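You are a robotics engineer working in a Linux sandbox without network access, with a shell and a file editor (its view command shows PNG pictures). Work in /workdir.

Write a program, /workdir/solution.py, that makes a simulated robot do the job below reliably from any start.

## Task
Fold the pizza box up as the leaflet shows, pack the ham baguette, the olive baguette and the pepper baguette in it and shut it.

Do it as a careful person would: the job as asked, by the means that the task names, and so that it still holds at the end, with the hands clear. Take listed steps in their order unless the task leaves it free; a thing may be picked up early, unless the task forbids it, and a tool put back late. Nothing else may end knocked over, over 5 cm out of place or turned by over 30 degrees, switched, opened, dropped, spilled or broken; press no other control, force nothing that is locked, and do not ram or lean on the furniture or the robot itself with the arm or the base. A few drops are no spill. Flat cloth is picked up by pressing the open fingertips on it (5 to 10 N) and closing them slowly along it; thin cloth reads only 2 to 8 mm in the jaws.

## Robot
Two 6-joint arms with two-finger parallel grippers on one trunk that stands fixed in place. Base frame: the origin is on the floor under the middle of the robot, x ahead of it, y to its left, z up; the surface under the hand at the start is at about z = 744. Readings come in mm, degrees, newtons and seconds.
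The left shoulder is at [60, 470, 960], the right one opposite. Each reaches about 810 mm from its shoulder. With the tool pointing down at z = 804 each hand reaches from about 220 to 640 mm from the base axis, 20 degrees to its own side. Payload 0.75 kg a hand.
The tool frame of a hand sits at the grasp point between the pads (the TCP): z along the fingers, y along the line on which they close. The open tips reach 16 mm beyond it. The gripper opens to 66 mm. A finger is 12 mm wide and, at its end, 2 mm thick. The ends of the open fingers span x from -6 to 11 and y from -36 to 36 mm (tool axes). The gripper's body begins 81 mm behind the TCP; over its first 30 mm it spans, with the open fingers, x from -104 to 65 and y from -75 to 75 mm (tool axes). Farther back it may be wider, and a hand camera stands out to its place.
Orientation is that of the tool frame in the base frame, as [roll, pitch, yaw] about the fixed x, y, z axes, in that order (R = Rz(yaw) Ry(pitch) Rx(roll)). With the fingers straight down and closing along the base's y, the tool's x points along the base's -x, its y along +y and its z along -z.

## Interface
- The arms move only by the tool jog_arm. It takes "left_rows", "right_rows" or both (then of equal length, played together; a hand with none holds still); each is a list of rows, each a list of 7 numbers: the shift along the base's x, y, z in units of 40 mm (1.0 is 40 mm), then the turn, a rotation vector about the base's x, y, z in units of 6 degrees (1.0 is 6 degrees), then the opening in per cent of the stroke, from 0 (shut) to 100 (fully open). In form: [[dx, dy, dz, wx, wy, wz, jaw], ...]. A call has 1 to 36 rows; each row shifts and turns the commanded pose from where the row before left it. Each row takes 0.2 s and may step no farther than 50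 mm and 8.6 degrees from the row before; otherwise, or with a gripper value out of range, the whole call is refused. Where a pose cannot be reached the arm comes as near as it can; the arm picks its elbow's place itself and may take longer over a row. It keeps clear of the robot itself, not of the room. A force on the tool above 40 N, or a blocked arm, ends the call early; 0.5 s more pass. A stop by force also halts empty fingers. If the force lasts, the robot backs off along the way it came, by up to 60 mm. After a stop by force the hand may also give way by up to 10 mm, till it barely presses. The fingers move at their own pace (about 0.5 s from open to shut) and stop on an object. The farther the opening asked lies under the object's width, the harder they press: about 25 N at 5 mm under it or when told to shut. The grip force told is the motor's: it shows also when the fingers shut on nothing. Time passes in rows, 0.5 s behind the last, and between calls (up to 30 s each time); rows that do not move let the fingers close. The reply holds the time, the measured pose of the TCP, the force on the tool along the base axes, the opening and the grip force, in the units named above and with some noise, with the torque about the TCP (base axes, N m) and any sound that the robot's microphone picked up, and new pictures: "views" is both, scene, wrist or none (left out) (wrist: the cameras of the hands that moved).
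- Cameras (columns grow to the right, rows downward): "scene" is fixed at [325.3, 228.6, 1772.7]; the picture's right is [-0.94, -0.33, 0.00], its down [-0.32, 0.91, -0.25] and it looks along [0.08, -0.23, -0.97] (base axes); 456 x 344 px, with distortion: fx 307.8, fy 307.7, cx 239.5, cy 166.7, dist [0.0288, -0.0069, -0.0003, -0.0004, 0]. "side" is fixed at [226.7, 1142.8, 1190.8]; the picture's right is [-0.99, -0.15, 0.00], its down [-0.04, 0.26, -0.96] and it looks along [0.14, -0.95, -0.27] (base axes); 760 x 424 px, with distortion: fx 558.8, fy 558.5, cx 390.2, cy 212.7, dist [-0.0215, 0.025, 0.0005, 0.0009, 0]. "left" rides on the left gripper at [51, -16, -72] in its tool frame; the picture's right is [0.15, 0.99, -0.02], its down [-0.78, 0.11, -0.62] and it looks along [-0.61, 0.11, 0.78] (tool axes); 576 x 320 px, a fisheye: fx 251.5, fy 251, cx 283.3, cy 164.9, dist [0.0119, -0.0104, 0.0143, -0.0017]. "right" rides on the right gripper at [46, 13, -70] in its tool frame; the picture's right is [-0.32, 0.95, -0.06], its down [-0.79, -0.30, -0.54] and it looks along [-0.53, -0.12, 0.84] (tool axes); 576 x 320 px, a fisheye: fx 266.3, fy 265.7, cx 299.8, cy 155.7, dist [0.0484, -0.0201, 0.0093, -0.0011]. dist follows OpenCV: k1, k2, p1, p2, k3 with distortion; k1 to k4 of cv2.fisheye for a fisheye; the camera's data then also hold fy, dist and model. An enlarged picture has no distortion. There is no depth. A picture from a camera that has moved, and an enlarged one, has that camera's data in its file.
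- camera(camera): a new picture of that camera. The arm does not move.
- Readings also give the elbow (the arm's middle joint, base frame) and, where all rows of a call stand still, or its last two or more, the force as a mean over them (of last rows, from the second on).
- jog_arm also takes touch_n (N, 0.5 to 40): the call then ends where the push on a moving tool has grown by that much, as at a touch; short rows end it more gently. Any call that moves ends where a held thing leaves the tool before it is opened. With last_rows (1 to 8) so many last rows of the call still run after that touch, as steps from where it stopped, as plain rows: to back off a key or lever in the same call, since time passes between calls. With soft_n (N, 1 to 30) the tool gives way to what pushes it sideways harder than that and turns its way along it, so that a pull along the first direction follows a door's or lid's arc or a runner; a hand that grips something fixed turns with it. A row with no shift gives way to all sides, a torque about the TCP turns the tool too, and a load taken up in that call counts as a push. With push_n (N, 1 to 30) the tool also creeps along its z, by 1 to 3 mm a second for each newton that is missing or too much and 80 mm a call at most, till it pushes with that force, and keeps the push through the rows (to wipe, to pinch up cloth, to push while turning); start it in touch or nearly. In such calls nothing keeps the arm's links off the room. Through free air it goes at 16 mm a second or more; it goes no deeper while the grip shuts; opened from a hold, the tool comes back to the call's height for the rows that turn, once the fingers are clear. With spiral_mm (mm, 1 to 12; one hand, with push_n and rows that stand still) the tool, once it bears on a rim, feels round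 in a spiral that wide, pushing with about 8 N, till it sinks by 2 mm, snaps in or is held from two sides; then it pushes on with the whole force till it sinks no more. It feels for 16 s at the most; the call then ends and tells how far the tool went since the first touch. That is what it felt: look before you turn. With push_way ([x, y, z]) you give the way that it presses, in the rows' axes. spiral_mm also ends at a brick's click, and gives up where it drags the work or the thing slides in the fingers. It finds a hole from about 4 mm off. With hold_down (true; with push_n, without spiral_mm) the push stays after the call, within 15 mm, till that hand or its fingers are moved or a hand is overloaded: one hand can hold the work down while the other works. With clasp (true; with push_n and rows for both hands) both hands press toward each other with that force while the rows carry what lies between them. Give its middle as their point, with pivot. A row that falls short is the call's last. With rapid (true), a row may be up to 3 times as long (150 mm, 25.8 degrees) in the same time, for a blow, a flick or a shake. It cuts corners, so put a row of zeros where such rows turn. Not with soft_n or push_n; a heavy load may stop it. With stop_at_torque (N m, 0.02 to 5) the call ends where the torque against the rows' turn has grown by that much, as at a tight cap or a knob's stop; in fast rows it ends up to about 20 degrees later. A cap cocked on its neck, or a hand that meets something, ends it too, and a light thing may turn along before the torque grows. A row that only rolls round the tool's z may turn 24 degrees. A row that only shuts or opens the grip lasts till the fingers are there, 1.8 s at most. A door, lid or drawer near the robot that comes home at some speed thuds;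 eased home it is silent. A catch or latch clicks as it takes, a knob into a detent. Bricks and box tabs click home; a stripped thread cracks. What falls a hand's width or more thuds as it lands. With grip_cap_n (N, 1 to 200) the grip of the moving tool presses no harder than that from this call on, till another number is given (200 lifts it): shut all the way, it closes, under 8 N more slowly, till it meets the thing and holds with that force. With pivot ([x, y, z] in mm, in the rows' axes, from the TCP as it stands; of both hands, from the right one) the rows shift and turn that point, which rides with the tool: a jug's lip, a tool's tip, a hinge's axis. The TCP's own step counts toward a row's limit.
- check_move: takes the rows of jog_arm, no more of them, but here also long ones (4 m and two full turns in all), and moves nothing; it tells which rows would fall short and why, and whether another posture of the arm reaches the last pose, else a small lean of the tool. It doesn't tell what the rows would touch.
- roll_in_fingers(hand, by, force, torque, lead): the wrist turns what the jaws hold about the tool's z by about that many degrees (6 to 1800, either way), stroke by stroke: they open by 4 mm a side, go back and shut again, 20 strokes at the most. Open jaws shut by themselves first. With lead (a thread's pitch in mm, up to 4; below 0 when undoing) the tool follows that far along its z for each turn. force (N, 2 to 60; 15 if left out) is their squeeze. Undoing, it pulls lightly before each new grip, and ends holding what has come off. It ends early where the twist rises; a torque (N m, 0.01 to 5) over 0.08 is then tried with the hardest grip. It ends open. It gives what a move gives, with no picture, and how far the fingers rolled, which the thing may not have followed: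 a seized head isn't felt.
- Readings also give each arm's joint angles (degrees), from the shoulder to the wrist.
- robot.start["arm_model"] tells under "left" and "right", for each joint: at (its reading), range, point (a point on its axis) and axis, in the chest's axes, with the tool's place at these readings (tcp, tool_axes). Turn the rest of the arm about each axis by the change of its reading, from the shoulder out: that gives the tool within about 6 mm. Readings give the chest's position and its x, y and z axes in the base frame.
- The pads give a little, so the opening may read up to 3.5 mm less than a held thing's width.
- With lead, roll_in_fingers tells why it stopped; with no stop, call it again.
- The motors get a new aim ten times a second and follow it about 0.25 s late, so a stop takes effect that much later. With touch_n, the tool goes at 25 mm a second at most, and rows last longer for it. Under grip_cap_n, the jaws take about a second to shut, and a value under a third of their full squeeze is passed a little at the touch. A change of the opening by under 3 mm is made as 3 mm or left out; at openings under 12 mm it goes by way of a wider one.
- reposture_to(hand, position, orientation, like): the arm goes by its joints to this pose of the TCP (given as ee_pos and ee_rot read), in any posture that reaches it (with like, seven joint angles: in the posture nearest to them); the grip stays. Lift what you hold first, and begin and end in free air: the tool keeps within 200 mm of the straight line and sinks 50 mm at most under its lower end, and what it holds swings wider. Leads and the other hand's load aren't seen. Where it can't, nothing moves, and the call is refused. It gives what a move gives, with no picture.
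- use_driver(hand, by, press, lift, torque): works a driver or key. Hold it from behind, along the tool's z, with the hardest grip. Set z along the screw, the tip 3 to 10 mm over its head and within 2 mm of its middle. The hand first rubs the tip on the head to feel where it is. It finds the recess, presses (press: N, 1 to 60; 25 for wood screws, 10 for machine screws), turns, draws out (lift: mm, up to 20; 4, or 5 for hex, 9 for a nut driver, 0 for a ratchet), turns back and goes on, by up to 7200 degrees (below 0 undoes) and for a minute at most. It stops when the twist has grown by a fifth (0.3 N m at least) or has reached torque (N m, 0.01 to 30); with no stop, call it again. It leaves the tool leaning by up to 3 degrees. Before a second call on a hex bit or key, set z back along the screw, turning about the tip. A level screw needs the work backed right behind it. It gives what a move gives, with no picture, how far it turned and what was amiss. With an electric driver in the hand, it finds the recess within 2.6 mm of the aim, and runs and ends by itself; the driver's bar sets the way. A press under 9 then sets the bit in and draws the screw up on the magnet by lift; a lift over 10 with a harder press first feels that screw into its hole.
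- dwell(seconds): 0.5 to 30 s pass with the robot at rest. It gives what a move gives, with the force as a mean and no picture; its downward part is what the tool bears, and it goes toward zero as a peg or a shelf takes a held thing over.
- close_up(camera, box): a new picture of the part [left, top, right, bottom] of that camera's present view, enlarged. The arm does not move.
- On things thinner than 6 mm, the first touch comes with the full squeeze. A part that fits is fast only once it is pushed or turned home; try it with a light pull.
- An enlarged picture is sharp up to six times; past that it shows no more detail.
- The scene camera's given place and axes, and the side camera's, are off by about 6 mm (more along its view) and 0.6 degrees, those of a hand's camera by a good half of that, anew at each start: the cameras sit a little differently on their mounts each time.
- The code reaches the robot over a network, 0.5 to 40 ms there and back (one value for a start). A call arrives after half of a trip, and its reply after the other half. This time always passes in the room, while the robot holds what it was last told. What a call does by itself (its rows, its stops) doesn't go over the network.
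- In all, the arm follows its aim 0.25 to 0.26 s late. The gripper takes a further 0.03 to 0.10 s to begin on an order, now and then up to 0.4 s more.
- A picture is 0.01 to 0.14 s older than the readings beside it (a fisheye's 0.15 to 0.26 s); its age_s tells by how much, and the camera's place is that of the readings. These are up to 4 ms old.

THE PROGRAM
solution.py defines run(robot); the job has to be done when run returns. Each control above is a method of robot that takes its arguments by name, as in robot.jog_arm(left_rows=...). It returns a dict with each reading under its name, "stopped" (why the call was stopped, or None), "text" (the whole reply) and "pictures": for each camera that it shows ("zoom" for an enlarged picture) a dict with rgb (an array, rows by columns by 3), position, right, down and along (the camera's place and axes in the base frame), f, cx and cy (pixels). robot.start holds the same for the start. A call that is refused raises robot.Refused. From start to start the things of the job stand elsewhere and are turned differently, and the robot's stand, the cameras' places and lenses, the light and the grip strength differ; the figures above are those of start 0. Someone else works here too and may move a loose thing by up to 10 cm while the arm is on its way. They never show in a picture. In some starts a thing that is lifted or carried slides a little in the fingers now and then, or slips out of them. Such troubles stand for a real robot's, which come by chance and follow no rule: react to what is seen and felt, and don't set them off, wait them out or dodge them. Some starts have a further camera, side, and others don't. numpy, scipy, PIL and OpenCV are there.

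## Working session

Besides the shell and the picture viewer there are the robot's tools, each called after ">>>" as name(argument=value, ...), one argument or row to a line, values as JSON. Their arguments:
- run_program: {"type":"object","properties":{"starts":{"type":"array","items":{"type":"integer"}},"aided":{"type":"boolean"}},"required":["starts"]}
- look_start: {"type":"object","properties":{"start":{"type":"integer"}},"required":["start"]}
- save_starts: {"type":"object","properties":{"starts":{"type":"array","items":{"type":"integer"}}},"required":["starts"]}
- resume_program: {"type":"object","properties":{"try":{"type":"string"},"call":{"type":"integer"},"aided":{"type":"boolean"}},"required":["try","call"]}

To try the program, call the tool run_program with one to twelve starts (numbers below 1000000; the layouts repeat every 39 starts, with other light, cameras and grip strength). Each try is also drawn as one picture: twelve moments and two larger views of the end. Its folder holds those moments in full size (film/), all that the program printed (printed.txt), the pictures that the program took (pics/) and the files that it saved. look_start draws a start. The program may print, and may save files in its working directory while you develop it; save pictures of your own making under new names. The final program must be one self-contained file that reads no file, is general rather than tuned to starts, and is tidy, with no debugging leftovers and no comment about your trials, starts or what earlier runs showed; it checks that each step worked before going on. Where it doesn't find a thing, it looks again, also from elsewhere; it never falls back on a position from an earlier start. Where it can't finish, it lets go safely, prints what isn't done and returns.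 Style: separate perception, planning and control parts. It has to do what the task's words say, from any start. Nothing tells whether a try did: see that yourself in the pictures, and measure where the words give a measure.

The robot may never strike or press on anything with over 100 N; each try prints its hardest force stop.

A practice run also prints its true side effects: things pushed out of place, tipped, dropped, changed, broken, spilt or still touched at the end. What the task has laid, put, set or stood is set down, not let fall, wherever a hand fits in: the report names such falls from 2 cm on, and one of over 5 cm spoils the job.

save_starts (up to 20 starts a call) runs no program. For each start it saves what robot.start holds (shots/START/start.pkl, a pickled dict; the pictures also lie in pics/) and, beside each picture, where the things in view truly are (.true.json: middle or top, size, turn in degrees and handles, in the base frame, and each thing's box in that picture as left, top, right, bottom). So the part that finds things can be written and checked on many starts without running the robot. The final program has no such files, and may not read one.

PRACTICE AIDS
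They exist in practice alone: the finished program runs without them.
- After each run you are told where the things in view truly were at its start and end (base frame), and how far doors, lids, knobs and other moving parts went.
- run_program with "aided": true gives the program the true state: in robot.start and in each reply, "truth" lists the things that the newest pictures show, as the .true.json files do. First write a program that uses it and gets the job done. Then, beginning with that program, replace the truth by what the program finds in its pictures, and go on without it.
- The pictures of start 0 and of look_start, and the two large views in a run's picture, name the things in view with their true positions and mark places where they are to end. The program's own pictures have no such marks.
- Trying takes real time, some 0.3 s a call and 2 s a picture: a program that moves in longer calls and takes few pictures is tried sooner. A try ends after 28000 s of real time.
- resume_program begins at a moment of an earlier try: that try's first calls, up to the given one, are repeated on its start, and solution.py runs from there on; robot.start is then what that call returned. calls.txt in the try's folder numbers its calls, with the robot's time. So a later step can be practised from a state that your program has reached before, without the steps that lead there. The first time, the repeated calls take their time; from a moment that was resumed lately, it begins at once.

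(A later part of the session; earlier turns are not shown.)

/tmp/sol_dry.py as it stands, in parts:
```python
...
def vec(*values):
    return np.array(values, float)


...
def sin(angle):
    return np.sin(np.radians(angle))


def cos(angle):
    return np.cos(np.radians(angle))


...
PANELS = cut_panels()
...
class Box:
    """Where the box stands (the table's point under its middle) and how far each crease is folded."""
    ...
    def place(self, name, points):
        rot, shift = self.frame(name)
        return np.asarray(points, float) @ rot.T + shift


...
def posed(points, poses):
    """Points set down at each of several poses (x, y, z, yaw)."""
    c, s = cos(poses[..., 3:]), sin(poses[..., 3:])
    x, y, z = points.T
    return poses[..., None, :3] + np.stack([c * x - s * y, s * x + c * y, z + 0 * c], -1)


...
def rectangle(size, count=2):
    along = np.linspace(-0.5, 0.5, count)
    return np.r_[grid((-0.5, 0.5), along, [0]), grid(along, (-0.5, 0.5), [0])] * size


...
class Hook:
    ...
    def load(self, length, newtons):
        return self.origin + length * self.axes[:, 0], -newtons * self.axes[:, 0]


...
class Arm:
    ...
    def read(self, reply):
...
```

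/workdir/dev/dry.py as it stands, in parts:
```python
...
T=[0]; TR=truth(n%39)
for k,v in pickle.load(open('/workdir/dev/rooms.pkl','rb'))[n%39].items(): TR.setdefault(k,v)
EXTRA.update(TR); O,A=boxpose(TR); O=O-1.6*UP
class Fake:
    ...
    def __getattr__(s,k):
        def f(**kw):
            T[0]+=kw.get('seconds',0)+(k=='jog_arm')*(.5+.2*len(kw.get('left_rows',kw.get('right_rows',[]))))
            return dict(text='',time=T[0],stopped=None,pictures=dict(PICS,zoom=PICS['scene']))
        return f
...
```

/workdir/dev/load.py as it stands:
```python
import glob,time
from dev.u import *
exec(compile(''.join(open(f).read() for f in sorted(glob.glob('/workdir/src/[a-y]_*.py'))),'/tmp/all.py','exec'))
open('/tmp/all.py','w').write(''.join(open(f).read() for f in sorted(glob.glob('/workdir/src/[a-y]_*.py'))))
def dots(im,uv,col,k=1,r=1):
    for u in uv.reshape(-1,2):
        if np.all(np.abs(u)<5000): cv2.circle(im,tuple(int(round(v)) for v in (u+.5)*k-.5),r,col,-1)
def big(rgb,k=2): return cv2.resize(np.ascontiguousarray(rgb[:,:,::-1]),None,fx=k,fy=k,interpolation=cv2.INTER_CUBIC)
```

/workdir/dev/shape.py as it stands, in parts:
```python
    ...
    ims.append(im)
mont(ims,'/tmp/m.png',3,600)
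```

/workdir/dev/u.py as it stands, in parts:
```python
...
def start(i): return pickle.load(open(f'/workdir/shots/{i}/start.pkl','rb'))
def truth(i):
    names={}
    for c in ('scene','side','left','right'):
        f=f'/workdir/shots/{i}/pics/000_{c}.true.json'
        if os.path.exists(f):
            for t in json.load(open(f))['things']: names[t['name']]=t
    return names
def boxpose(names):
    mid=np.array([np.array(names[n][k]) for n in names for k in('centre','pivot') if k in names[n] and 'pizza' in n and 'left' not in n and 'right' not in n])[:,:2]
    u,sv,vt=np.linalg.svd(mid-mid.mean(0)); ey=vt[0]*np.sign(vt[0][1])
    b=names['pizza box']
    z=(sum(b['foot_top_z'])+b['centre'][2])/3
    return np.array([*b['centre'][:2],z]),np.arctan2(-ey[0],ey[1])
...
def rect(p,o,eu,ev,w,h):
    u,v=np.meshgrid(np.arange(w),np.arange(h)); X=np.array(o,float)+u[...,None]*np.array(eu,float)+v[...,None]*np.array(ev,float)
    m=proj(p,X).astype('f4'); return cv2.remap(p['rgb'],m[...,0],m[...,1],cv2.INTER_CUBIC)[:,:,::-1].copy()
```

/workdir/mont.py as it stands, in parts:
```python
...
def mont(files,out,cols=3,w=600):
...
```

>>> run_program(
  starts=[12,0,21],
  aided=true,
)

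```text
start 12: the program ran to its end; ended at 335 s after 189 calls; force stops 0; side effects: order box is still touched; order box front is still touched; order box inner is still touched; picture: runs/050_start12/film.png
truly, at the start (base frame, mm): pizza box middle [404.0, -52.0, 733.0], turned -177.0 degrees; ham baguette middle [377.0, 336.0, 745.0], turned 61.0 degrees; pizza box inside top [404.0, -53.0, 734.0], turned -177.0 degrees; olive baguette middle [536.0, 302.0, 745.0], turned -81.0 degrees; pepper baguette middle [449.0, 300.0, 745.0], turned -126.0 degrees; pizza box right side middle [289.0, -58.0, 733.0], turned to 0.0 degrees (shut 90.0, open 0.0); pizza box right front ear middle [281.0, 64.0, 733.0], turned to -0.0 degrees (shut 90.0, open 0.0); pizza box right back ear middle [296.0, -178.0, 733.0], turned to 0.0 degrees (shut 90.0, open 0.0); baking tray middle [466.0, 314.0, 737.0], turned 85.0 degrees; pizza box front wall middle [397.0, 69.0, 733.0], turned to -0.0 degrees (shut 90.0, open 0.0); pizza box back wall middle [411.0, -172.0, 733.0], turned to -0.0 degrees (shut 90.0, open 0.0); pizza box wall top middle [395.0, 96.0, 733.0], turned to -0.0 degrees (shut 90.0, open 0.0); pizza box inner wall middle [394.0, 123.0, 733.0], turned to 0.0 degrees (shut 90.0, open 0.0); pizza box left side middle [519.0, -45.0, 733.0], turned to 0.0 degrees (shut 90.0, open 0.0); pizza box right lid wing middle [313.0, -297.0, 733.0], turned to 0.0 degrees (shut 90.0, open 0.0); pizza box left front ear middle [512.0, 78.0, 733.0], turned to -0.0 degrees (shut 90.0, open 0.0)
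truly, at the end (base frame, mm): pizza box middle [394.0, -69.0, 733.0], turned -178.0 degrees; ham baguette middle [377.0, 336.0, 745.0], turned 61.0 degrees; pizza box inside top [394.0, -71.0, 734.0], turned -178.0 degrees; olive baguette middle [536.0, 302.0, 745.0], turned -81.0 degrees; pepper baguette middle [449.0, 300.0, 745.0], turned -126.0 degrees; pizza box wall top middle [390.0, 25.0, 780.0], turned to 97.4 degrees (shut 90.0, open 0.0); pizza box inner wall middle [391.0, 8.0, 761.0], turned to 47.7 degrees (shut 90.0, open 0.0); pizza box front wall middle [390.0, 28.0, 757.0], turned to 88.4 degrees (shut 90.0, open 0.0); pizza box right front ear middle [328.0, 22.0, 756.0], turned to 89.5 degrees (shut 90.0, open 0.0); pizza box back wall middle [398.0, -190.0, 733.0], turned to 0.0 degrees (shut 90.0, open 0.0); pizza box left front ear middle [452.0, 27.0, 756.0], turned to 89.5 degrees (shut 90.0, open 0.0); pizza box right back ear middle [298.0, -191.0, 757.0], turned to -20.3 degrees (shut 90.0, open 0.0); pizza box right side middle [303.0, -73.0, 757.0], turned to 90.7 degrees (shut 90.0, open 0.0); pizza box left side middle [485.0, -66.0, 757.0], turned to 90.4 degrees (shut 90.0, open 0.0); pizza box left back ear middle [506.0, -180.0, 757.0], turned to -38.1 degrees (shut 90.0, open 0.0); pizza box lid middle [402.0, -305.0, 733.0], turned to -0.0 degrees (shut 90.0, open 0.0)
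truly, parts that move: pizza box right side turns from 90 (shut) to 0 (open) degrees: 0 at the start, 0 to 151 on the way, 90.7 at the end; pizza box right front ear turns from 90 (shut) to 0 (open) degrees: -0 at the start, -45.2 to 130.6 on the way, 89.5 at the end; pizza box right back ear turns from 90 (shut) to 0 (open) degrees: 0 at the start, -45.1 to 0.2 on the way, -20.3 at the end; pizza box front wall turns from 90 (shut) to 0 (open) degrees: -0 at the start, -0 to 93.2 on the way, 88.4 at the end; pizza box back wall turns from 90 (shut) to 0 (open) degrees: -0 at the start, -0 to 0.1 on the way, 0 at the end; pizza box wall top turns from 90 (shut) to 0 (open) degrees: -0 at the start, -0 to 98.1 on the way, 97.4 at the end; pizza box inner wall turns from 90 (shut) to 0 (open) degrees: 0 at the start, 0 to 47.7 on the way, 47.7 at the end; pizza box left side turns from 90 (shut) to 0 (open) degrees: 0 at the start, 0 to 159.1 on the way, 90.4 at the end

start 0: the program ran to its end; ended at 337 s after 210 calls; force stops 1, the hardest at 43 N; side effects: order box is still touched; order box front is still touched; order box inner is still touched; picture: runs/050_start0/film.png
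truly, at the start (base frame, mm): pizza box middle [388.0, -91.0, 746.0], turned -173.0 degrees; ham baguette middle [591.0, 192.0, 759.0], turned -98.0 degrees; pizza box inside top [389.0, -93.0, 747.0], turned -173.0 degrees; olive baguette middle [431.0, 252.0, 759.0], turned -100.0 degrees; pepper baguette middle [506.0, 221.0, 759.0], turned -84.0 degrees; pizza box right side middle [274.0, -106.0, 746.0], turned to 0.0 degrees (shut 90.0, open 0.0); baking tray middle [517.0, 233.0, 750.0], turned 67.0 degrees; pizza box front wall middle [373.0, 28.0, 746.0], turned to -0.0 degrees (shut 90.0, open 0.0); pizza box right front ear middle [258.0, 15.0, 746.0], turned to -0.0 degrees (shut 90.0, open 0.0); pizza box wall top middle [369.0, 55.0, 746.0], turned to -0.0 degrees (shut 90.0, open 0.0); pizza box back wall middle [404.0, -211.0, 746.0], turned to -0.0 degrees (shut 90.0, open 0.0); pizza box right back ear middle [289.0, -226.0, 746.0], turned to 0.0 degrees (shut 90.0, open 0.0); pizza box left side middle [503.0, -77.0, 746.0], turned to 0.0 degrees (shut 90.0, open 0.0); pizza box inner wall middle [366.0, 82.0, 746.0], turned to 0.0 degrees (shut 90.0, open 0.0); pizza box left front ear middle [487.0, 45.0, 746.0], turned to -0.0 degrees (shut 90.0, open 0.0); pizza box left back ear middle [518.0, -196.0, 746.0], turned to 0.0 degrees (shut 90.0, open 0.0)
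truly, at the end (base frame, mm): pizza box middle [411.0, -77.0, 746.0], turned -177.0 degrees; ham baguette middle [591.0, 192.0, 759.0], turned -98.0 degrees; pizza box inside top [411.0, -78.0, 747.0], turned -177.0 degrees; olive baguette middle [431.0, 252.0, 759.0], turned -100.0 degrees; pepper baguette middle [506.0, 221.0, 759.0], turned -84.0 degrees; pizza box wall top middle [406.0, 17.0, 794.0], turned to 92.2 degrees (shut 90.0, open 0.0); pizza box inner wall middle [408.0, -10.0, 792.0], turned to 3.3 degrees (shut 90.0, open 0.0); pizza box front wall middle [406.0, 20.0, 770.0], turned to 88.8 degrees (shut 90.0, open 0.0); pizza box back wall middle [418.0, -197.0, 746.0], turned to 0.0 degrees (shut 90.0, open 0.0); pizza box right front ear middle [342.0, -2.0, 769.0], turned to 119.6 degrees (shut 90.0, open 0.0); pizza box right back ear middle [322.0, -201.0, 770.0], turned to -9.7 degrees (shut 90.0, open 0.0); pizza box left front ear middle [472.0, 6.0, 769.0], turned to 118.6 degrees (shut 90.0, open 0.0); pizza box right side middle [321.0, -82.0, 770.0], turned to 91.6 degrees (shut 90.0, open 0.0); pizza box left back ear middle [513.0, -191.0, 770.0], turned to -10.4 degrees (shut 90.0, open 0.0); pizza box left side middle [502.0, -72.0, 770.0], turned to 91.5 degrees (shut 90.0, open 0.0); pizza box lid middle [424.0, -313.0, 746.0], turned to -0.0 degrees (shut 90.0, open 0.0)
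truly, parts that move: pizza box right side turns from 90 (shut) to 0 (open) degrees: 0 at the start, 0 to 146.9 on the way, 91.6 at the end; pizza box front wall turns from 90 (shut) to 0 (open) degrees: -0 at the start, -0 to 108.1 on the way, 88.8 at the end; pizza box right front ear turns from 90 (shut) to 0 (open) degrees: -0 at the start, -28.8 to 171.5 on the way, 119.6 at the end; pizza box wall top turns from 90 (shut) to 0 (open) degrees: -0 at the start, -0 to 148.8 on the way, 92.2 at the end; pizza box back wall turns from 90 (shut) to 0 (open) degrees: -0 at the start, -0.2 to 0.4 on the way, 0 at the end; pizza box right back ear turns from 90 (shut) to 0 (open) degrees: 0 at the start, -28.7 to 0.1 on the way, -9.7 at the end; pizza box left side turns from 90 (shut) to 0 (open) degrees: 0 at the start, 0 to 148.4 on the way, 91.5 at the end; pizza box inner wall turns from 90 (shut) to 0 (open) degrees: 0 at the start, 0 to 7.1 on the way, 3.3 at the end

start 21: the program ran to its end; ended at 631 s after 358 calls; force stops 0; side effects: none; picture: runs/050_start21/film.png
truly, at the start (base frame, mm): pizza box middle [355.0, -60.0, 748.0], turned 171.0 degrees; ham baguette middle [499.0, 243.0, 760.0], turned -113.0 degrees; pizza box inside top [355.0, -62.0, 749.0], turned 171.0 degrees; olive baguette middle [333.0, 329.0, 760.0], turned 86.0 degrees; pepper baguette middle [428.0, 274.0, 760.0], turned -122.0 degrees; pizza box front wall middle [373.0, 60.0, 748.0], turned to -0.0 degrees (shut 90.0, open 0.0); pizza box wall top middle [377.0, 87.0, 748.0], turned to -0.0 degrees (shut 90.0, open 0.0); pizza box right side middle [241.0, -43.0, 748.0], turned to 0.0 degrees (shut 90.0, open 0.0); pizza box left side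 middle [469.0, -77.0, 748.0], turned to 0.0 degrees (shut 90.0, open 0.0); baking tray middle [415.0, 285.0, 751.0], turned -119.0 degrees; pizza box inner wall middle [381.0, 113.0, 748.0], turned to 0.0 degrees (shut 90.0, open 0.0); pizza box right front ear middle [259.0, 78.0, 748.0], turned to -0.0 degrees (shut 90.0, open 0.0); pizza box left front ear middle [487.0, 44.0, 748.0], turned to -0.0 degrees (shut 90.0, open 0.0); pizza box back wall middle [337.0, -179.0, 748.0], turned to -0.0 degrees (shut 90.0, open 0.0); pizza box right back ear middle [223.0, -162.0, 748.0], turned to 0.0 degrees (shut 90.0, open 0.0); pizza box left back ear middle [451.0, -196.0, 748.0], turned to 0.0 degrees (shut 90.0, open 0.0)
truly, at the end (base frame, mm): pizza box middle [331.0, 23.0, 748.0], turned 171.0 degrees; ham baguette middle [499.0, 243.0, 760.0], turned -113.0 degrees; pizza box inside top [331.0, 21.0, 749.0], turned 171.0 degrees; olive baguette middle [333.0, 329.0, 760.0], turned 86.0 degrees; pepper baguette middle [428.0, 274.0, 760.0], turned -122.0 degrees; pizza box right side middle [240.0, 38.0, 772.0], turned to 88.7 degrees (shut 90.0, open 0.0); pizza box lid flap middle [285.0, -257.0, 903.0], turned to 51.1 degrees (shut 90.0, open 0.0); pizza box right back ear middle [252.0, -59.0, 772.0], turned to 88.4 degrees (shut 90.0, open 0.0); pizza box right front ear middle [284.0, 125.0, 772.0], turned to 89.6 degrees (shut 90.0, open 0.0); pizza box wall top middle [346.0, 115.0, 796.0], turned to 79.8 degrees (shut 90.0, open 0.0); pizza box inner wall middle [346.0, 112.0, 773.0], turned to 99.2 degrees (shut 90.0, open 0.0); pizza box front wall middle [347.0, 119.0, 772.0], turned to 89.5 degrees (shut 90.0, open 0.0); pizza box back wall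 middle [312.0, -92.0, 761.0], turned to 34.8 degrees (shut 90.0, open 0.0); pizza box left side middle [422.0, 8.0, 772.0], turned to 89.3 degrees (shut 90.0, open 0.0); pizza box left front ear middle [408.0, 105.0, 772.0], turned to 89.6 degrees (shut 90.0, open 0.0); pizza box left back ear middle [380.0, -81.0, 772.0], turned to 87.2 degrees (shut 90.0, open 0.0)
truly, parts that move: pizza box front wall turns from 90 (shut) to 0 (open) degrees: -0 at the start, -0 to 93.5 on the way, 89.5 at the end; pizza box wall top turns from 90 (shut) to 0 (open) degrees: -0 at the start, -0 to 98.5 on the way, 79.8 at the end; pizza box right side turns from 90 (shut) to 0 (open) degrees: 0 at the start, 0 to 148.7 on the way, 88.7 at the end; pizza box left side turns from 90 (shut) to 0 (open) degrees: 0 at the start, 0 to 159.5 on the way, 89.3 at the end; pizza box inner wall turns from 90 (shut) to 0 (open) degrees: 0 at the start, 0 to 109.5 on the way, 99.2 at the end; pizza box right front ear turns from 90 (shut) to 0 (open) degrees: -0 at the start, -36 to 125.9 on the way, 89.6 at the end; pizza box left front ear turns from 90 (shut) to 0 (open) degrees: -0 at the start, -74.2 to 134.2 on the way, 89.6 at the end; pizza box back wall turns from 90 (shut) to 0 (open) degrees: -0 at the start, -0.2 to 88.5 on the way, 34.8 at the end
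```

```bash
cd /workdir; cat /tmp/dryall.txt; for d in $(ls -d runs/* | sort -V | tail -3); do echo $d; grep -v '^ plan' $d/out.txt | tail -4; done
```

```text
0: | ModuleNotFoundError: No module named 'cv2' 
1: | ModuleNotFoundError: No module named 'cv2' 
2: | ModuleNotFoundError: No module named 'cv2' 
3: | ModuleNotFoundError: No module named 'cv2' 
4: | ModuleNotFoundError: No module named 'cv2' 
5: | ModuleNotFoundError: No module named 'cv2' 
6: | ModuleNotFoundError: No module named 'cv2' 
7: | ModuleNotFoundError: No module named 'cv2' 
8: | ModuleNotFoundError: No module named 'cv2' 
9: | ModuleNotFoundError: No module named 'cv2' 
10: | ModuleNotFoundError: No module named 'cv2' 
11: | ModuleNotFoundError: No module named 'cv2' 
12: | ModuleNotFoundError: No module named 'cv2' 
13: | ModuleNotFoundError: No module named 'cv2' 
14: | ModuleNotFoundError: No module named 'cv2' 
15: | ModuleNotFoundError: No module named 'cv2' 
16: | ModuleNotFoundError: No module named 'cv2' 
17: | ModuleNotFoundError: No module named 'cv2' 
18: | ModuleNotFoundError: No module named 'cv2' 
19: | ModuleNotFoundError: No module named 'cv2' 
20: | ModuleNotFoundError: No module named 'cv2' 
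21: | ModuleNotFoundError: No module named 'cv2' 
22: | ModuleNotFoundError: No module named 'cv2' 
23: | ModuleNotFoundError: No module named 'cv2' 
24: | ModuleNotFoundError: No module named 'cv2' 
25: | ModuleNotFoundError: No module named 'cv2' 
26: | ModuleNotFoundError: No module named 'cv2' 
27: | ModuleNotFoundError: No module named 'cv2' 
28: | ModuleNotFoundError: No module named 'cv2' 
29: | ModuleNotFoundError: No module named 'cv2' 
30: | ModuleNotFoundError: No module named 'cv2' 
31: | ModuleNotFoundError: No module named 'cv2' 
32: | ModuleNotFoundError: No module named 'cv2' 
33: | ModuleNotFoundError: No module named 'cv2' 
34: | ModuleNotFoundError: No module named 'cv2' 
35: | ModuleNotFoundError: No module named 'cv2' 
36: | ModuleNotFoundError: No module named 'cv2' 
37: | ModuleNotFoundError: No module named 'cv2' 
38: | ModuleNotFoundError: No module named 'cv2' 
runs/050_start0
198 see True s195/203 l82/82 r46/63 d 1 0 -0 0 
204 crease t326 box=410,-75,3 Rs=92 Ls=92 Rfe=119 Lfe=118 fw=88 wt=94 iw=1 | -2 -3 -2 w24 g7 p16
  # 210 ['stops so far: 1, the hardest at 43 N', 'stopped in row 3 (left hand): the force on the tool passed its limit at 43 N (the readings are from after the stop); the commanded pose is now the measured one']
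TROUBLE stopped in row 3 (left hand): the force on the tool passed its limit at 43 N (the readings are from after the stop); the commanded pose is now the measured one
runs/050_start12
  # 187 ['stopped in row 2 (left hand): the held thing left the tool; the commanded pose is now the measured one']
  # 188 ['stopped in row 2 (left hand): the held thing left the tool; the commanded pose is now the measured one']
  # 189 ['stopped in row 2 (left hand): the held thing left the tool; the commanded pose is now the measured one']
TROUBLE stopped in row 2 (left hand): the held thing left the tool; the commanded pose is now the measured one
runs/050_start21
343 see True s160/186 l13/19 r54/64 d -9 -2 -2 -0 
348 see True s149/173 l66/68 r62/99 d -9 -3 -2 -0 
351 set t620 box=331,23,-9 bw=34 lid=3 Lw=95 flap=90 | -2 1 2 w2 g30 p0
358 see True s148/157 l68/70 r63/68 d -9 -1 -2 0 
```

```bash
cd /workdir && sed -i 's#PYTHONPATH=/workdir xargs#PYTHONPATH=/workdir:$PYTHONPATH xargs#' dryall && (./dryall > /tmp/dryall.txt 2>&1 &) ; cat > show <<'EOF'
#!/bin/bash
cat /workdir/runs/$1/out.txt | tr -s ' ' | sed 's/\.0\([], ]\)/\1/g; s/; the commanded pose is now the measured one//; s/ (the readings are from after the stop)//; s/-0 /0 /g; s/see True //'
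EOF
chmod +x show; ./show 050_start12 | grep -v '^ plan' | cut -c1-170; echo; ./show 050_start0 | grep -v '^ plan' | tail -32 | cut -c1-170
```

```text
2 s251/258 d 18 2 7 0 
2 s249/258 d 21 3 7 0 
2 see False l11/15 d 21 3 7 0 
2 r170/183 d 18 -11 5 0 
8 s223/247 l119/138 d 7 -2 3 0 
12 s229/248 l91/106 d 5 0 2 0 
16 s213/226 l181/197 d 4 2 1 0 
20 s238/247 l70/71 d 3 3 1 0 
25 s225/236 l62/68 d 4 4 1 0 
29 s210/221 r70/74 d 4 4 -1 0 
33 s193/200 r82/95 d 4 3 -1 0 
37 s235/248 r168/179 d 1 1 0 0 
42 s221/232 r154/161 d 2 0 -1 0 
46 s249/258 r153/163 d 1 0 -1 0 
[array([-1.4, 0.6, -1. , 4.7, 0.8, -0.7]), array([ 2.2, 0.4, -0.2, -5.4, -0.7, 4.8])] {'scene': (array([142.8, 144.8, 136.6]), np.float32(0.4171696)), 'left': (array([195
{'ham': array([ 19.4, -12.4]), 'olive': array([ 18.2, -14. ]), 'pepper': array([ 18.6, -13.9])}
55 s199/210 l90/99 r71/79 d 1 0 -1 0 
60 s139/150 l137/137 r51/51 d 1 1 -1 0 
66 caught t117 box=439,-1,3 Rs=5 | 0 0 2 w66 g0 p18
67 crease t122 box=440,-1,3 Rs=141 Rfe=-11 Rbe=-11 | -4 -4 4 w26 g1 p14
79 s130/143 l56/56 r59/59 d 0 1 -1 0 
85 s175/186 l45/45 r80/88 d 0 1 -1 0 
90 s176/186 l107/107 r63/65 d 0 1 -1 0 
96 caught t172 box=335,-76,3 Rs=89 Ls=5 Rfe=-20 Rbe=-20 | 1 2 1 w66 g0 p18
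97 crease t178 Ls=138 Lfe=-5 Lbe=-5 | 6 1 6 w26 g1 p14
108 s146/167 l129/136 r61/63 d 1 2 -1 0 
113 s206/253 l58/72 r90/96 d 1 1 -1 0 
117 crease t210 box=336,-73,3 Ls=84 Lfe=129 Lbe=-38 | 1 1 -1 w41 g0 p0
124 s195/213 l28/31 r66/71 d 0 1 -1 0 
130 s188/203 l65/71 r92/95 d 0 1 -1 0 
135 s204/215 l122/141 r84/91 d 1 1 -1 0 
138 crease t249 box=391,-71,2 Rs=84 Ls=82 Rfe=130 Lfe=75 | 0 1 0 w37 g0 p0
145 s215/230 l43/48 r57/65 d 1 1 -1 0 
151 s188/203 l70/89 r68/71 d 1 1 -1 0 
157 caught t280 box=392,-70,2 Rs=81 Rfe=76 fw=2 | -2 0 -1 w66 g3 p13
164 s183/201 l60/66 r69/71 d 0 1 -1 0 
169 s227/245 l51/74 r65/79 d 0 1 -1 0 
175 crease t313 box=393,-69,2 Rfe=105 Lfe=104 fw=92 wt=62 iw=13 | 1 -2 4 w19 g2 p16
 # 183 ['stopped in row 2 (left hand): the held thing left the tool']
 # 184 ['stopped in row 2 (left hand): the held thing left the tool']
 # 185 ['stopped in row 2 (left hand): the held thing left the tool']
 # 186 ['stopped in row 2 (left hand): the held thing left the tool']
 # 187 ['stopped in row 2 (left hand): the held thing left the tool']
 # 188 ['stopped in row 2 (left hand): the held thing left the tool']
 # 189 ['stopped in row 2 (left hand): the held thing left the tool']
TROUBLE stopped in row 2 (left hand): the held thing left the tool

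40 s218/232 r145/157 d 0 1 0 1 
44 s224/238 r63/68 d 0 1 -1 1 
[array([ 0.5, -0.3, 0.4, -0.9, 0.7, 1.3]), array([-0.9, -0.3, 0.5, 3.3, -0.8, 0.6])] {'scene': (array([144.2, 137.6, 124.1]), np.float32(0.42099538)), 'left': (array([158
{'ham': array([2.9, 9.1]), 'olive': array([0.1, 9.5]), 'pepper': array([1.6, 9. ])}
49 s159/174 l77/78 r127/129 d 0 1 -1 0 
55 caught t81 box=389,-92,7 Ls=5 | 0 1 -1 w66 g0 p18
56 crease t87 Ls=136 Lfe=-2 Lbe=-2 | 3 1 5 w27 g1 p14
67 s163/183 l72/74 r53/61 d 0 2 -1 1 
73 s174/192 l93/97 r93/96 d 0 2 -2 0 
78 s165/180 l158/168 r45/52 d 0 1 -2 0 
84 caught t137 box=412,-62,-3 Rs=5 Ls=87 Lfe=-14 Lbe=-14 | 0 0 2 w66 g0 p18
85 crease t142 box=413,-62,-3 Rs=142 Rfe=-12 Rbe=-12 | -4 -3 2 w26 g2 p14
94 s183/208 l85/87 r45/51 d 0 1 -1 0 
99 s205/235 l122/144 r84/89 d 0 1 -1 0 
102 crease t172 box=415,-60,-3 Rs=84 Rfe=122 | 1 3 0 w37 g1 p0
109 s207/230 l43/55 r64/67 d 0 1 0 0 
115 s234/253 l106/115 r80/83 d 0 1 -1 0 
120 s222/240 l118/128 r78/88 d 1 1 -1 0 
124 crease t210 box=416,-57,3 Rs=80 Ls=80 Rfe=70 Lfe=134 | 1 0 0 w40 g0 p0
131 s208/219 l67/76 r55/65 d 1 0 -1 0 
136 s226/240 l84/101 r66/80 d 1 1 0 0 
142 caught t235 box=418,-55,3 Lfe=78 fw=2 | 0 -1 -1 w66 g0 p13
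149 s210/221 l138/148 r56/82 d 1 0 -1 0 
155 s239/254 l94/101 r76/90 d 1 1 -1 0 
160 s218/233 l89/94 r57/78 d 1 1 0 0 
166 crease t275 box=410,-74,4 Rs=68 Ls=69 Rfe=151 Lfe=155 fw=106 wt=26 iw=4 | 4 -2 5 w21 g3 p16
176 tabs t290 Rfe=168 Lfe=168 Rbe=-10 Lbe=-10 fw=90 wt=142 | 4 -5 13 w21 g24 p0
193 s164/170 l89/91 r59/75 d 1 0 0 0 
198 s195/203 l82/82 r46/63 d 1 0 0 0 
204 crease t326 box=410,-75,3 Rs=92 Ls=92 Rfe=119 Lfe=118 fw=88 wt=94 iw=1 | -2 -3 -2 w24 g7 p16
 # 210 ['stops so far: 1, the hardest at 43 N', 'stopped in row 3 (left hand): the force on the tool passed its limit at 43 N']
TROUBLE stopped in row 3 (left hand): the force on the tool passed its limit at 43 N
```

```bash
cd /workdir && cat > dev/tr.py <<'EOF'
# trace: run first last panels...
import sys,pickle,glob,numpy as np
d=glob.glob(f'/workdir/runs/{sys.argv[1]}')[0]; L=pickle.load(open(d+'/log.pkl','rb')); P=sys.argv[4:]; print('n call',*P)
for n in range(int(sys.argv[2]),min(int(sys.argv[3]),len(L))+1):
    e=L[n-1]
    if e is None or e['name'] not in('jog_arm','dwell'): continue
    b=e['extra'].get('pizza box'); a=np.radians(b['yaw']-180); R=np.array([[np.cos(a),-np.sin(a),0],[np.sin(a),np.cos(a),0],[0,0,1]])
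    o=[n,e['name'][0]+str(len(e['kw'].get('left_rows',e['kw'].get('right_rows',[])))),*[f"{e['TF'][p.replace('_',' ')]:.0f}" for p in P]]
    for h,s in e['st'].items():
        if s['push'][2]>-20 and h+'_rows' in e['kw']: o+=['|',h[0],'at',*((s['pose'][0]-b['centre'])@R).round().astype(int),'e',*((s['pose'][0]-s['aim'][0])@R).round().astype(int),f"w{e[h+'_grip_width']:.0f}/{s['gap']:.0f} g{e[h+'_gripper_force']:.0f} p",*(s['push']@R).round().astype(int)]
    print(*o,'STOP' if e['stopped'] else '')
EOF
./py dev/tr.py 050_start0 161 176 near far near_front_ear front rim inner;  ./py dev/tr.py 050_start12 170 186 near far near_front_ear front rim inner; ./show 050_start21 | grep -n "front P=1\|tabs\|crease"; ./show 050_start0 | grep "front P=1";  ./show 050_start12 | grep "front P=1"
```

```text
n call near far near_front_ear front rim inner
161 j5 77 80 70 37 1 1 | r at -26 -65 6 e 0 2 5 w66/66 g0 p 0 0 -6 
162 j1 77 80 70 37 1 1 
163 j28 76 79 104 94 10 7 | l at -14 118 57 e 2 1 -1 w65/66 g0 p 0 -4 -1 
164 j5 72 71 152 104 16 6 | l at -13 97 50 e 3 3 -1 w36/37 g0 p 0 -4 -7 
165 j1 69 70 151 106 20 4 | l at -13 92 50 e 3 0 2 w23/23 g0 p 0 -2 -12 
166 j1 68 69 151 106 26 4 | l at -13 89 50 e 4 -2 5 w21/21 g3 p 0 0 -16 
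167 j1 68 69 152 106 27 4 | l at -13 89 50 e 4 -2 5 w22/21 g4 p 0 0 -14 
168 j1 68 69 152 106 27 4 | l at -13 89 49 e 4 -2 4 w22/21 g4 p 0 0 -18 
169 j1 68 69 152 106 28 4 
170 d0 68 69 152 106 28 4 
171 j3 66 66 158 108 69 4 | l at -11 83 41 e 6 1 1 w37/37 g0 p 0 1 -7 
172 j2 64 65 170 108 101 6 | l at -13 81 31 e 3 -1 -1 w35/34 g2 p 0 4 -7 
173 j2 66 66 171 106 110 7 | l at -13 81 31 e 4 -3 6 w28/27 g2 p 0 4 -3 
174 j2 68 69 172 104 123 7 | l at -13 82 31 e 3 -4 9 w22/21 g2 p 0 3 -1 
175 j3 69 69 171 100 127 7 | l at -13 80 20 e 4 -4 11 w29/27 g6 p 0 0 0 
176 j2 69 69 168 90 142 3 | l at -13 87 22 e 4 -5 13 w21/0 g24 p 0 0 0 
n call near far near_front_ear front rim inner
170 j5 80 82 76 38 1 1 | r at -23 -66 5 e 2 1 4 w65/66 g0 p 0 0 -6 
171 j1 80 82 76 38 1 1 
172 j29 79 82 99 92 10 7 | l at -17 122 61 e 0 2 -1 w64/66 g0 p 0 -4 -1 
173 j6 79 82 107 93 47 10 | l at -16 98 52 e 1 3 -1 w35/35 g0 p 0 -4 -7 
174 j1 82 82 104 92 59 12 | l at -16 91 51 e 0 -1 2 w22/21 g0 p 0 -2 -12 
175 j1 83 83 105 92 62 13 | l at -16 89 50 e 1 -2 4 w19/20 g2 p 0 0 -16 
176 j1 83 83 105 92 63 13 | l at -16 89 50 e 1 -2 4 w19/20 g2 p 0 0 -14 
177 j1 83 84 105 92 64 13 | l at -16 89 49 e 1 -2 3 w20/20 g3 p 0 0 -17 
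178 j1 86 86 103 91 72 12 | l at -16 90 47 e 1 -2 1 w20/20 g5 p 0 0 -20 
179 j1 91 90 91 87 96 13 
180 d0 91 90 90 87 98 13 
181 j2 91 90 90 88 97 10 | l at -17 85 36 e 0 4 -5 w36/36 g0 p 0 1 -7 
182 j2 91 90 90 88 98 21 | l at -16 85 31 e 0 3 -1 w33/33 g1 p 0 4 -7 
183 j2 91 90 90 88 98 38 | l at -17 88 29 e 1 4 3 w25/27 g5 p 0 4 -3 STOP
184 j2 91 90 90 89 98 41 | l at -17 88 25 e 1 3 -1 w27/27 g3 p 0 4 -3 STOP
185 j2 91 90 90 89 98 44 | l at -17 88 23 e 1 3 -3 w26/27 g3 p 0 4 -3 STOP
186 j2 91 90 90 88 98 45 | l at -17 87 22 e 1 3 -4 w27/27 g3 p 0 4 -3 STOP
21:57 crease t92 Ls=140 Lfe=-10 Lbe=-10 | 5 2 5 w26 g0 p14
29:87 crease t148 box=423,-65,-17 Rs=142 Rfe=-12 Rbe=-12 | -3 4 4 w26 g0 p14
34:107 crease t182 box=425,-63,-17 Rs=85 Rfe=125 Rbe=-16 | 2 0 1 w37 g1 p0
41:131 crease t231 box=372,-35,-1 Rs=81 Ls=86 Rfe=73 Lfe=134 | 2 0 0 w41 g0 p0
43: plan front P=1 0.3s 0.5 [363. -36.] -1 left sc0.3 [-14. 173.] hold [-25. -66.] [-0.1 0.5]
47: plan front P=1 0.3s 2.3 [364. -35.] -2 left sc0 [-15. 213.] hold [-25. -66.] [-0.1 0.5]
49:167 crease t284 box=375,-32,-2 Rs=83 Rfe=108 Lfe=105 fw=92 wt=66 iw=12 | 2 -3 4 w22 g5 p16
52:178 tabs t301 Rs=90 Ls=90 Rfe=90 Lfe=90 fw=89 wt=86 iw=78 | 2 -2 3 w20 g25 p0
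60:199 crease t342 box=375,-34,-2 Ls=89 Lbe=149 wt=80 iw=99 | 0 -1 -3 w41 g1 p0
67:221 crease t388 box=329,35,15 Rbe=151 Lbe=87 | 1 -1 -1 w40 g0 p0
 plan front P=1 0.4s 0.3 [417. -57.] 4 left sc0 [-14. 174.] hold [-25. -66.] [-0. 0.5]
 plan front P=1 0.3s 3.4 [418. -55.] 3 left sc0.5 [-15. 217.] hold [-25. -66.] [-0. 0.5]
 plan front P=1 0.3s 0.2 [409. -75.] 4 left sc0 [-15. 214.] hold [-25. -66.] [0. 0.5]
 plan front P=1 0.4s 0 [410. -75.] 4 left sc0 [-15. 130.] hold [-25. -66.] [0. 0.5]
 plan front P=1 0.3s 0.1 [392. -70.] 2 left sc0 [ 16. 174.] hold [ 25. -66.] [0.1 0.2]
 plan front P=1 0.3s 0.5 [392. -70.] 3 left sc0.5 [-15. 217.] hold [-25. -66.] [-0. 0.5]
```

```bash
cd /workdir && sleep 420; cat /tmp/dryall.txt; ls -t /tmp/dry/*.txt | head -2
```

```text
/tmp/dry/36.txt
/tmp/dry/33.txt
```

```bash
cd /workdir && sleep 100; cat /tmp/dryall.txt | sed 's/TROUBLE the hands find no room for the next fold/NOROOM/; s/; cpu//'
```

```text
0: near:3.1 ear:4.4 ear:3.2 ear:4.4 lid:1.8 wing:2.7 |  492 s 35
1: near:4.0 ear:1.7 ear:4.2 wing:2.9 wing:3.0 |  494 s 26
2: near:4.5 ear:1.6 ear:2.1 front:2.0 front:2.6 ear:3.3 |  509 s 27
3: near:3.7 ear:1.8 ear:4.3 ear:3.9 ear:4.3 |  503 s 29
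4: near:None | NOROOM 88 s 4
5: near:5.7 far:2.4 near:4.3 ear:2.3 ear:2.5 ear:5.2 ear:4.3 ear:5.2 wing:3.1 wing:2.9 |  528 s 32
6: near:3.3 front:1.9 ear:4.9 ear:3.3 ear:4.9 wing:2.9 |  494 s 67
7: near:1.3 far:3.2 far:3.5 ear:4.3 ear:3.8 ear:4.3 |  480 s 34
8: near:5.0 ear:None ear:4.7 ear:2.8 ear:4.8 ear:3.8 ear:4.8 wing:2.8 |  499 s 22
9: near:2.8 far:3.8 far:4.4 ear:1.4 front:1.7 ear:3.8 ear:6.1 ear:6.1 lid:1.5 wing:3.2 |  527 s 40
10: near:4.0 ear:2.4 ear:2.1 ear:2.5 front:1.6 front:2.5 ear:4.0 ear:4.4 ear:3.3 wing:3.0 |  537 s 25
11: near:3.8 ear:4.1 ear:4.5 ear:4.1 |  486 s 26
12: near:1.5 far:2.1 far:3.7 ear:1.6 ear:4.3 ear:3.1 ear:4.3 wing:2.7 |  501 s 42
13: near:4.4 ear:None ear:6.9 ear:None | NOROOM 162 s 9
14: near:3.9 ear:2.0 front:1.7 front:2.8 ear:4.6 ear:3.6 ear:4.6 ear:5.4 |  509 s 27
15: near:3.6 ear:1.8 ear:4.3 ear:3.9 ear:4.3 |  489 s 25
16: near:3.6 ear:1.5 front:1.5 ear:4.5 ear:4.0 ear:4.5 |  507 s 27
17: near:4.5 ear:1.9 ear:5.9 ear:4.0 ear:5.9 lid:3.0 wing:2.8 wing:2.9 |  510 s 22
18: near:None far:3.0 near:4.4 ear:2.3 front:1.6 ear:4.5 ear:3.8 ear:4.5 |  518 s 33
19: near:3.9 ear:1.2 ear:3.8 ear:3.1 ear:3.8 lid:2.3 wing:2.7 |  505 s 27
20: near:9.3 near:8.1 ear:1.3 ear:1.4 ear:1.3 ear:3.5 ear:3.3 ear:3.5 wing:3.2 |  508 s 27
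21: near:3.8 ear:1.8 ear:4.0 ear:3.0 ear:4.0 lid:2.1 wing:2.7 wing:2.8 |  513 s 29
22: near:3.6 ear:1.9 ear:4.2 ear:3.9 ear:4.2 wing:2.8 wing:3.0 |  518 s 27
23: near:3.8 ear:4.3 ear:4.8 ear:3.8 |  494 s 22
24: near:2.0 far:2.8 far:3.5 ear:4.2 ear:3.8 ear:4.2 lid:1.5 wing:2.9 |  503 s 43
25: near:None | NOROOM 84 s 4
26: near:5.4 ear:None ear:2.5 ear:None | NOROOM 166 s 8
27: far:3.2 front:2.4 ear:4.9 ear:3.9 ear:4.9 wing:3.4 |  517 s 25
28: near:4.3 ear:1.7 ear:4.2 ear:4.5 ear:4.2 lid:1.6 wing:2.8 |  506 s 39
29: near:4.0 ear:None ear:2.4 ear:None | NOROOM 167 s 8
30: near:3.4 ear:2.2 ear:2.5 ear:4.9 ear:4.0 ear:4.9 wing:3.0 wing:3.1 |  514 s 28
31: | NOROOM 48 s 1
32: near:6.9 near:5.0 ear:None ear:2.7 ear:None | NOROOM 167 s 14
33: far:2.8 ear:1.4 ear:1.9 ear:4.9 ear:3.6 ear:4.9 |  492 s 26
34: near:None | NOROOM 87 s 3
35: far:3.0 ear:3.2 ear:4.8 ear:4.8 lid:1.7 wing:2.7 |  498 s 29
36: near:3.8 ear:1.9 front:1.7 ear:4.5 ear:4.2 ear:4.5 wing:2.7 |  514 s 24
37: near:None | NOROOM 94 s 2
38: near:3.4 ear:1.5 ear:4.1 ear:3.4 ear:4.1 wing:2.9 |  497 s 29
```

```bash
cd /workdir && cat > dev/top2.py <<'EOF'
exec(open('/workdir/dev/load.py').read())
R=pickle.load(open('/workdir/dev/rooms.pkl','rb')); ims=[]
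for i in map(int,sys.argv[1:]):
    s=start(i); t=truth(i); o,a=boxpose(t); k=3.
    im=rect(s['pictures']['scene'],[900,500,o[2]],[0,-k,0],[-k,0,0],430,300)
    px=lambda P:np.int32(np.c_[(500-P[:,1])/k,(900-P[:,0])/k].round())
    for n in('leaflet','baking tray'):
        l=t.get(n,R[i][n]); cv2.polylines(im,[cv2.convexHull(px(posed(rectangle(vec(*l['size'])),vec(*l['centre'],l['yaw']))))],True,(0,0,255))
    B=Box(o,np.degrees(a))
    for n,p in PANELS.items(): cv2.polylines(im,[px(B.place(n,p[3]))],True,(255,0,0))
    cv2.polylines(im,[px(np.array([[172,500],[172,-800]]))],False,(0,255,255))
    for x in range(200,900,100):
        for y in range(-700,500,100): cv2.circle(im,tuple(px(np.array([[x,y]]))[0].tolist()),2 if y==0 or x==400 else 1,(0,255,0),-1)
    cv2.putText(im,f'{i} {o[:2].round()} {np.degrees(a):.0f}',(4,14),0,.5,(0,255,255)); ims.append(im)
mont(ims,'/tmp/m.png',3,560)
EOF
./py dev/top2.py 4 25 34 37 31 13 26 29 32; for i in 4 25 34 37 31 13 26 29 32; do echo == $i; grep '^ plan' /tmp/dry/$i.txt | grep -v None | cut -d' ' -f3- | tr -s ' ' | sed 's/ sc.*//; s/ [0-9.]*s / /' | tail -2; done
```

```text
== 4
far P=1 0.8 [ 298. -197.] -12 right
== 25
far P=1 2.1 [281. -31.] -5 right
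== 34
far P=1 1.4 [ 299. -111.] -5 right
== 37
far P=1 1.2 [ 338. -238.] -8 right
== 31
== 13
far front ear P=157 6.9 [ 273. -201.] 1 left
far front ear P=1 4.6 [ 273. -201.] 1 left
== 26
far front ear P=99 2.5 [ 305. -178.] 7 left
far front ear P=1 0.6 [ 305. -178.] 7 left
== 29
far front ear P=81 2.4 [ 315. -170.] 0 left
far front ear P=1 0.5 [ 315. -170.] 0 left
== 32
far front ear P=283 2.7 [ 303. -146.] 6 left
far front ear P=1 0.4 [ 303. -146.] 6 left
```

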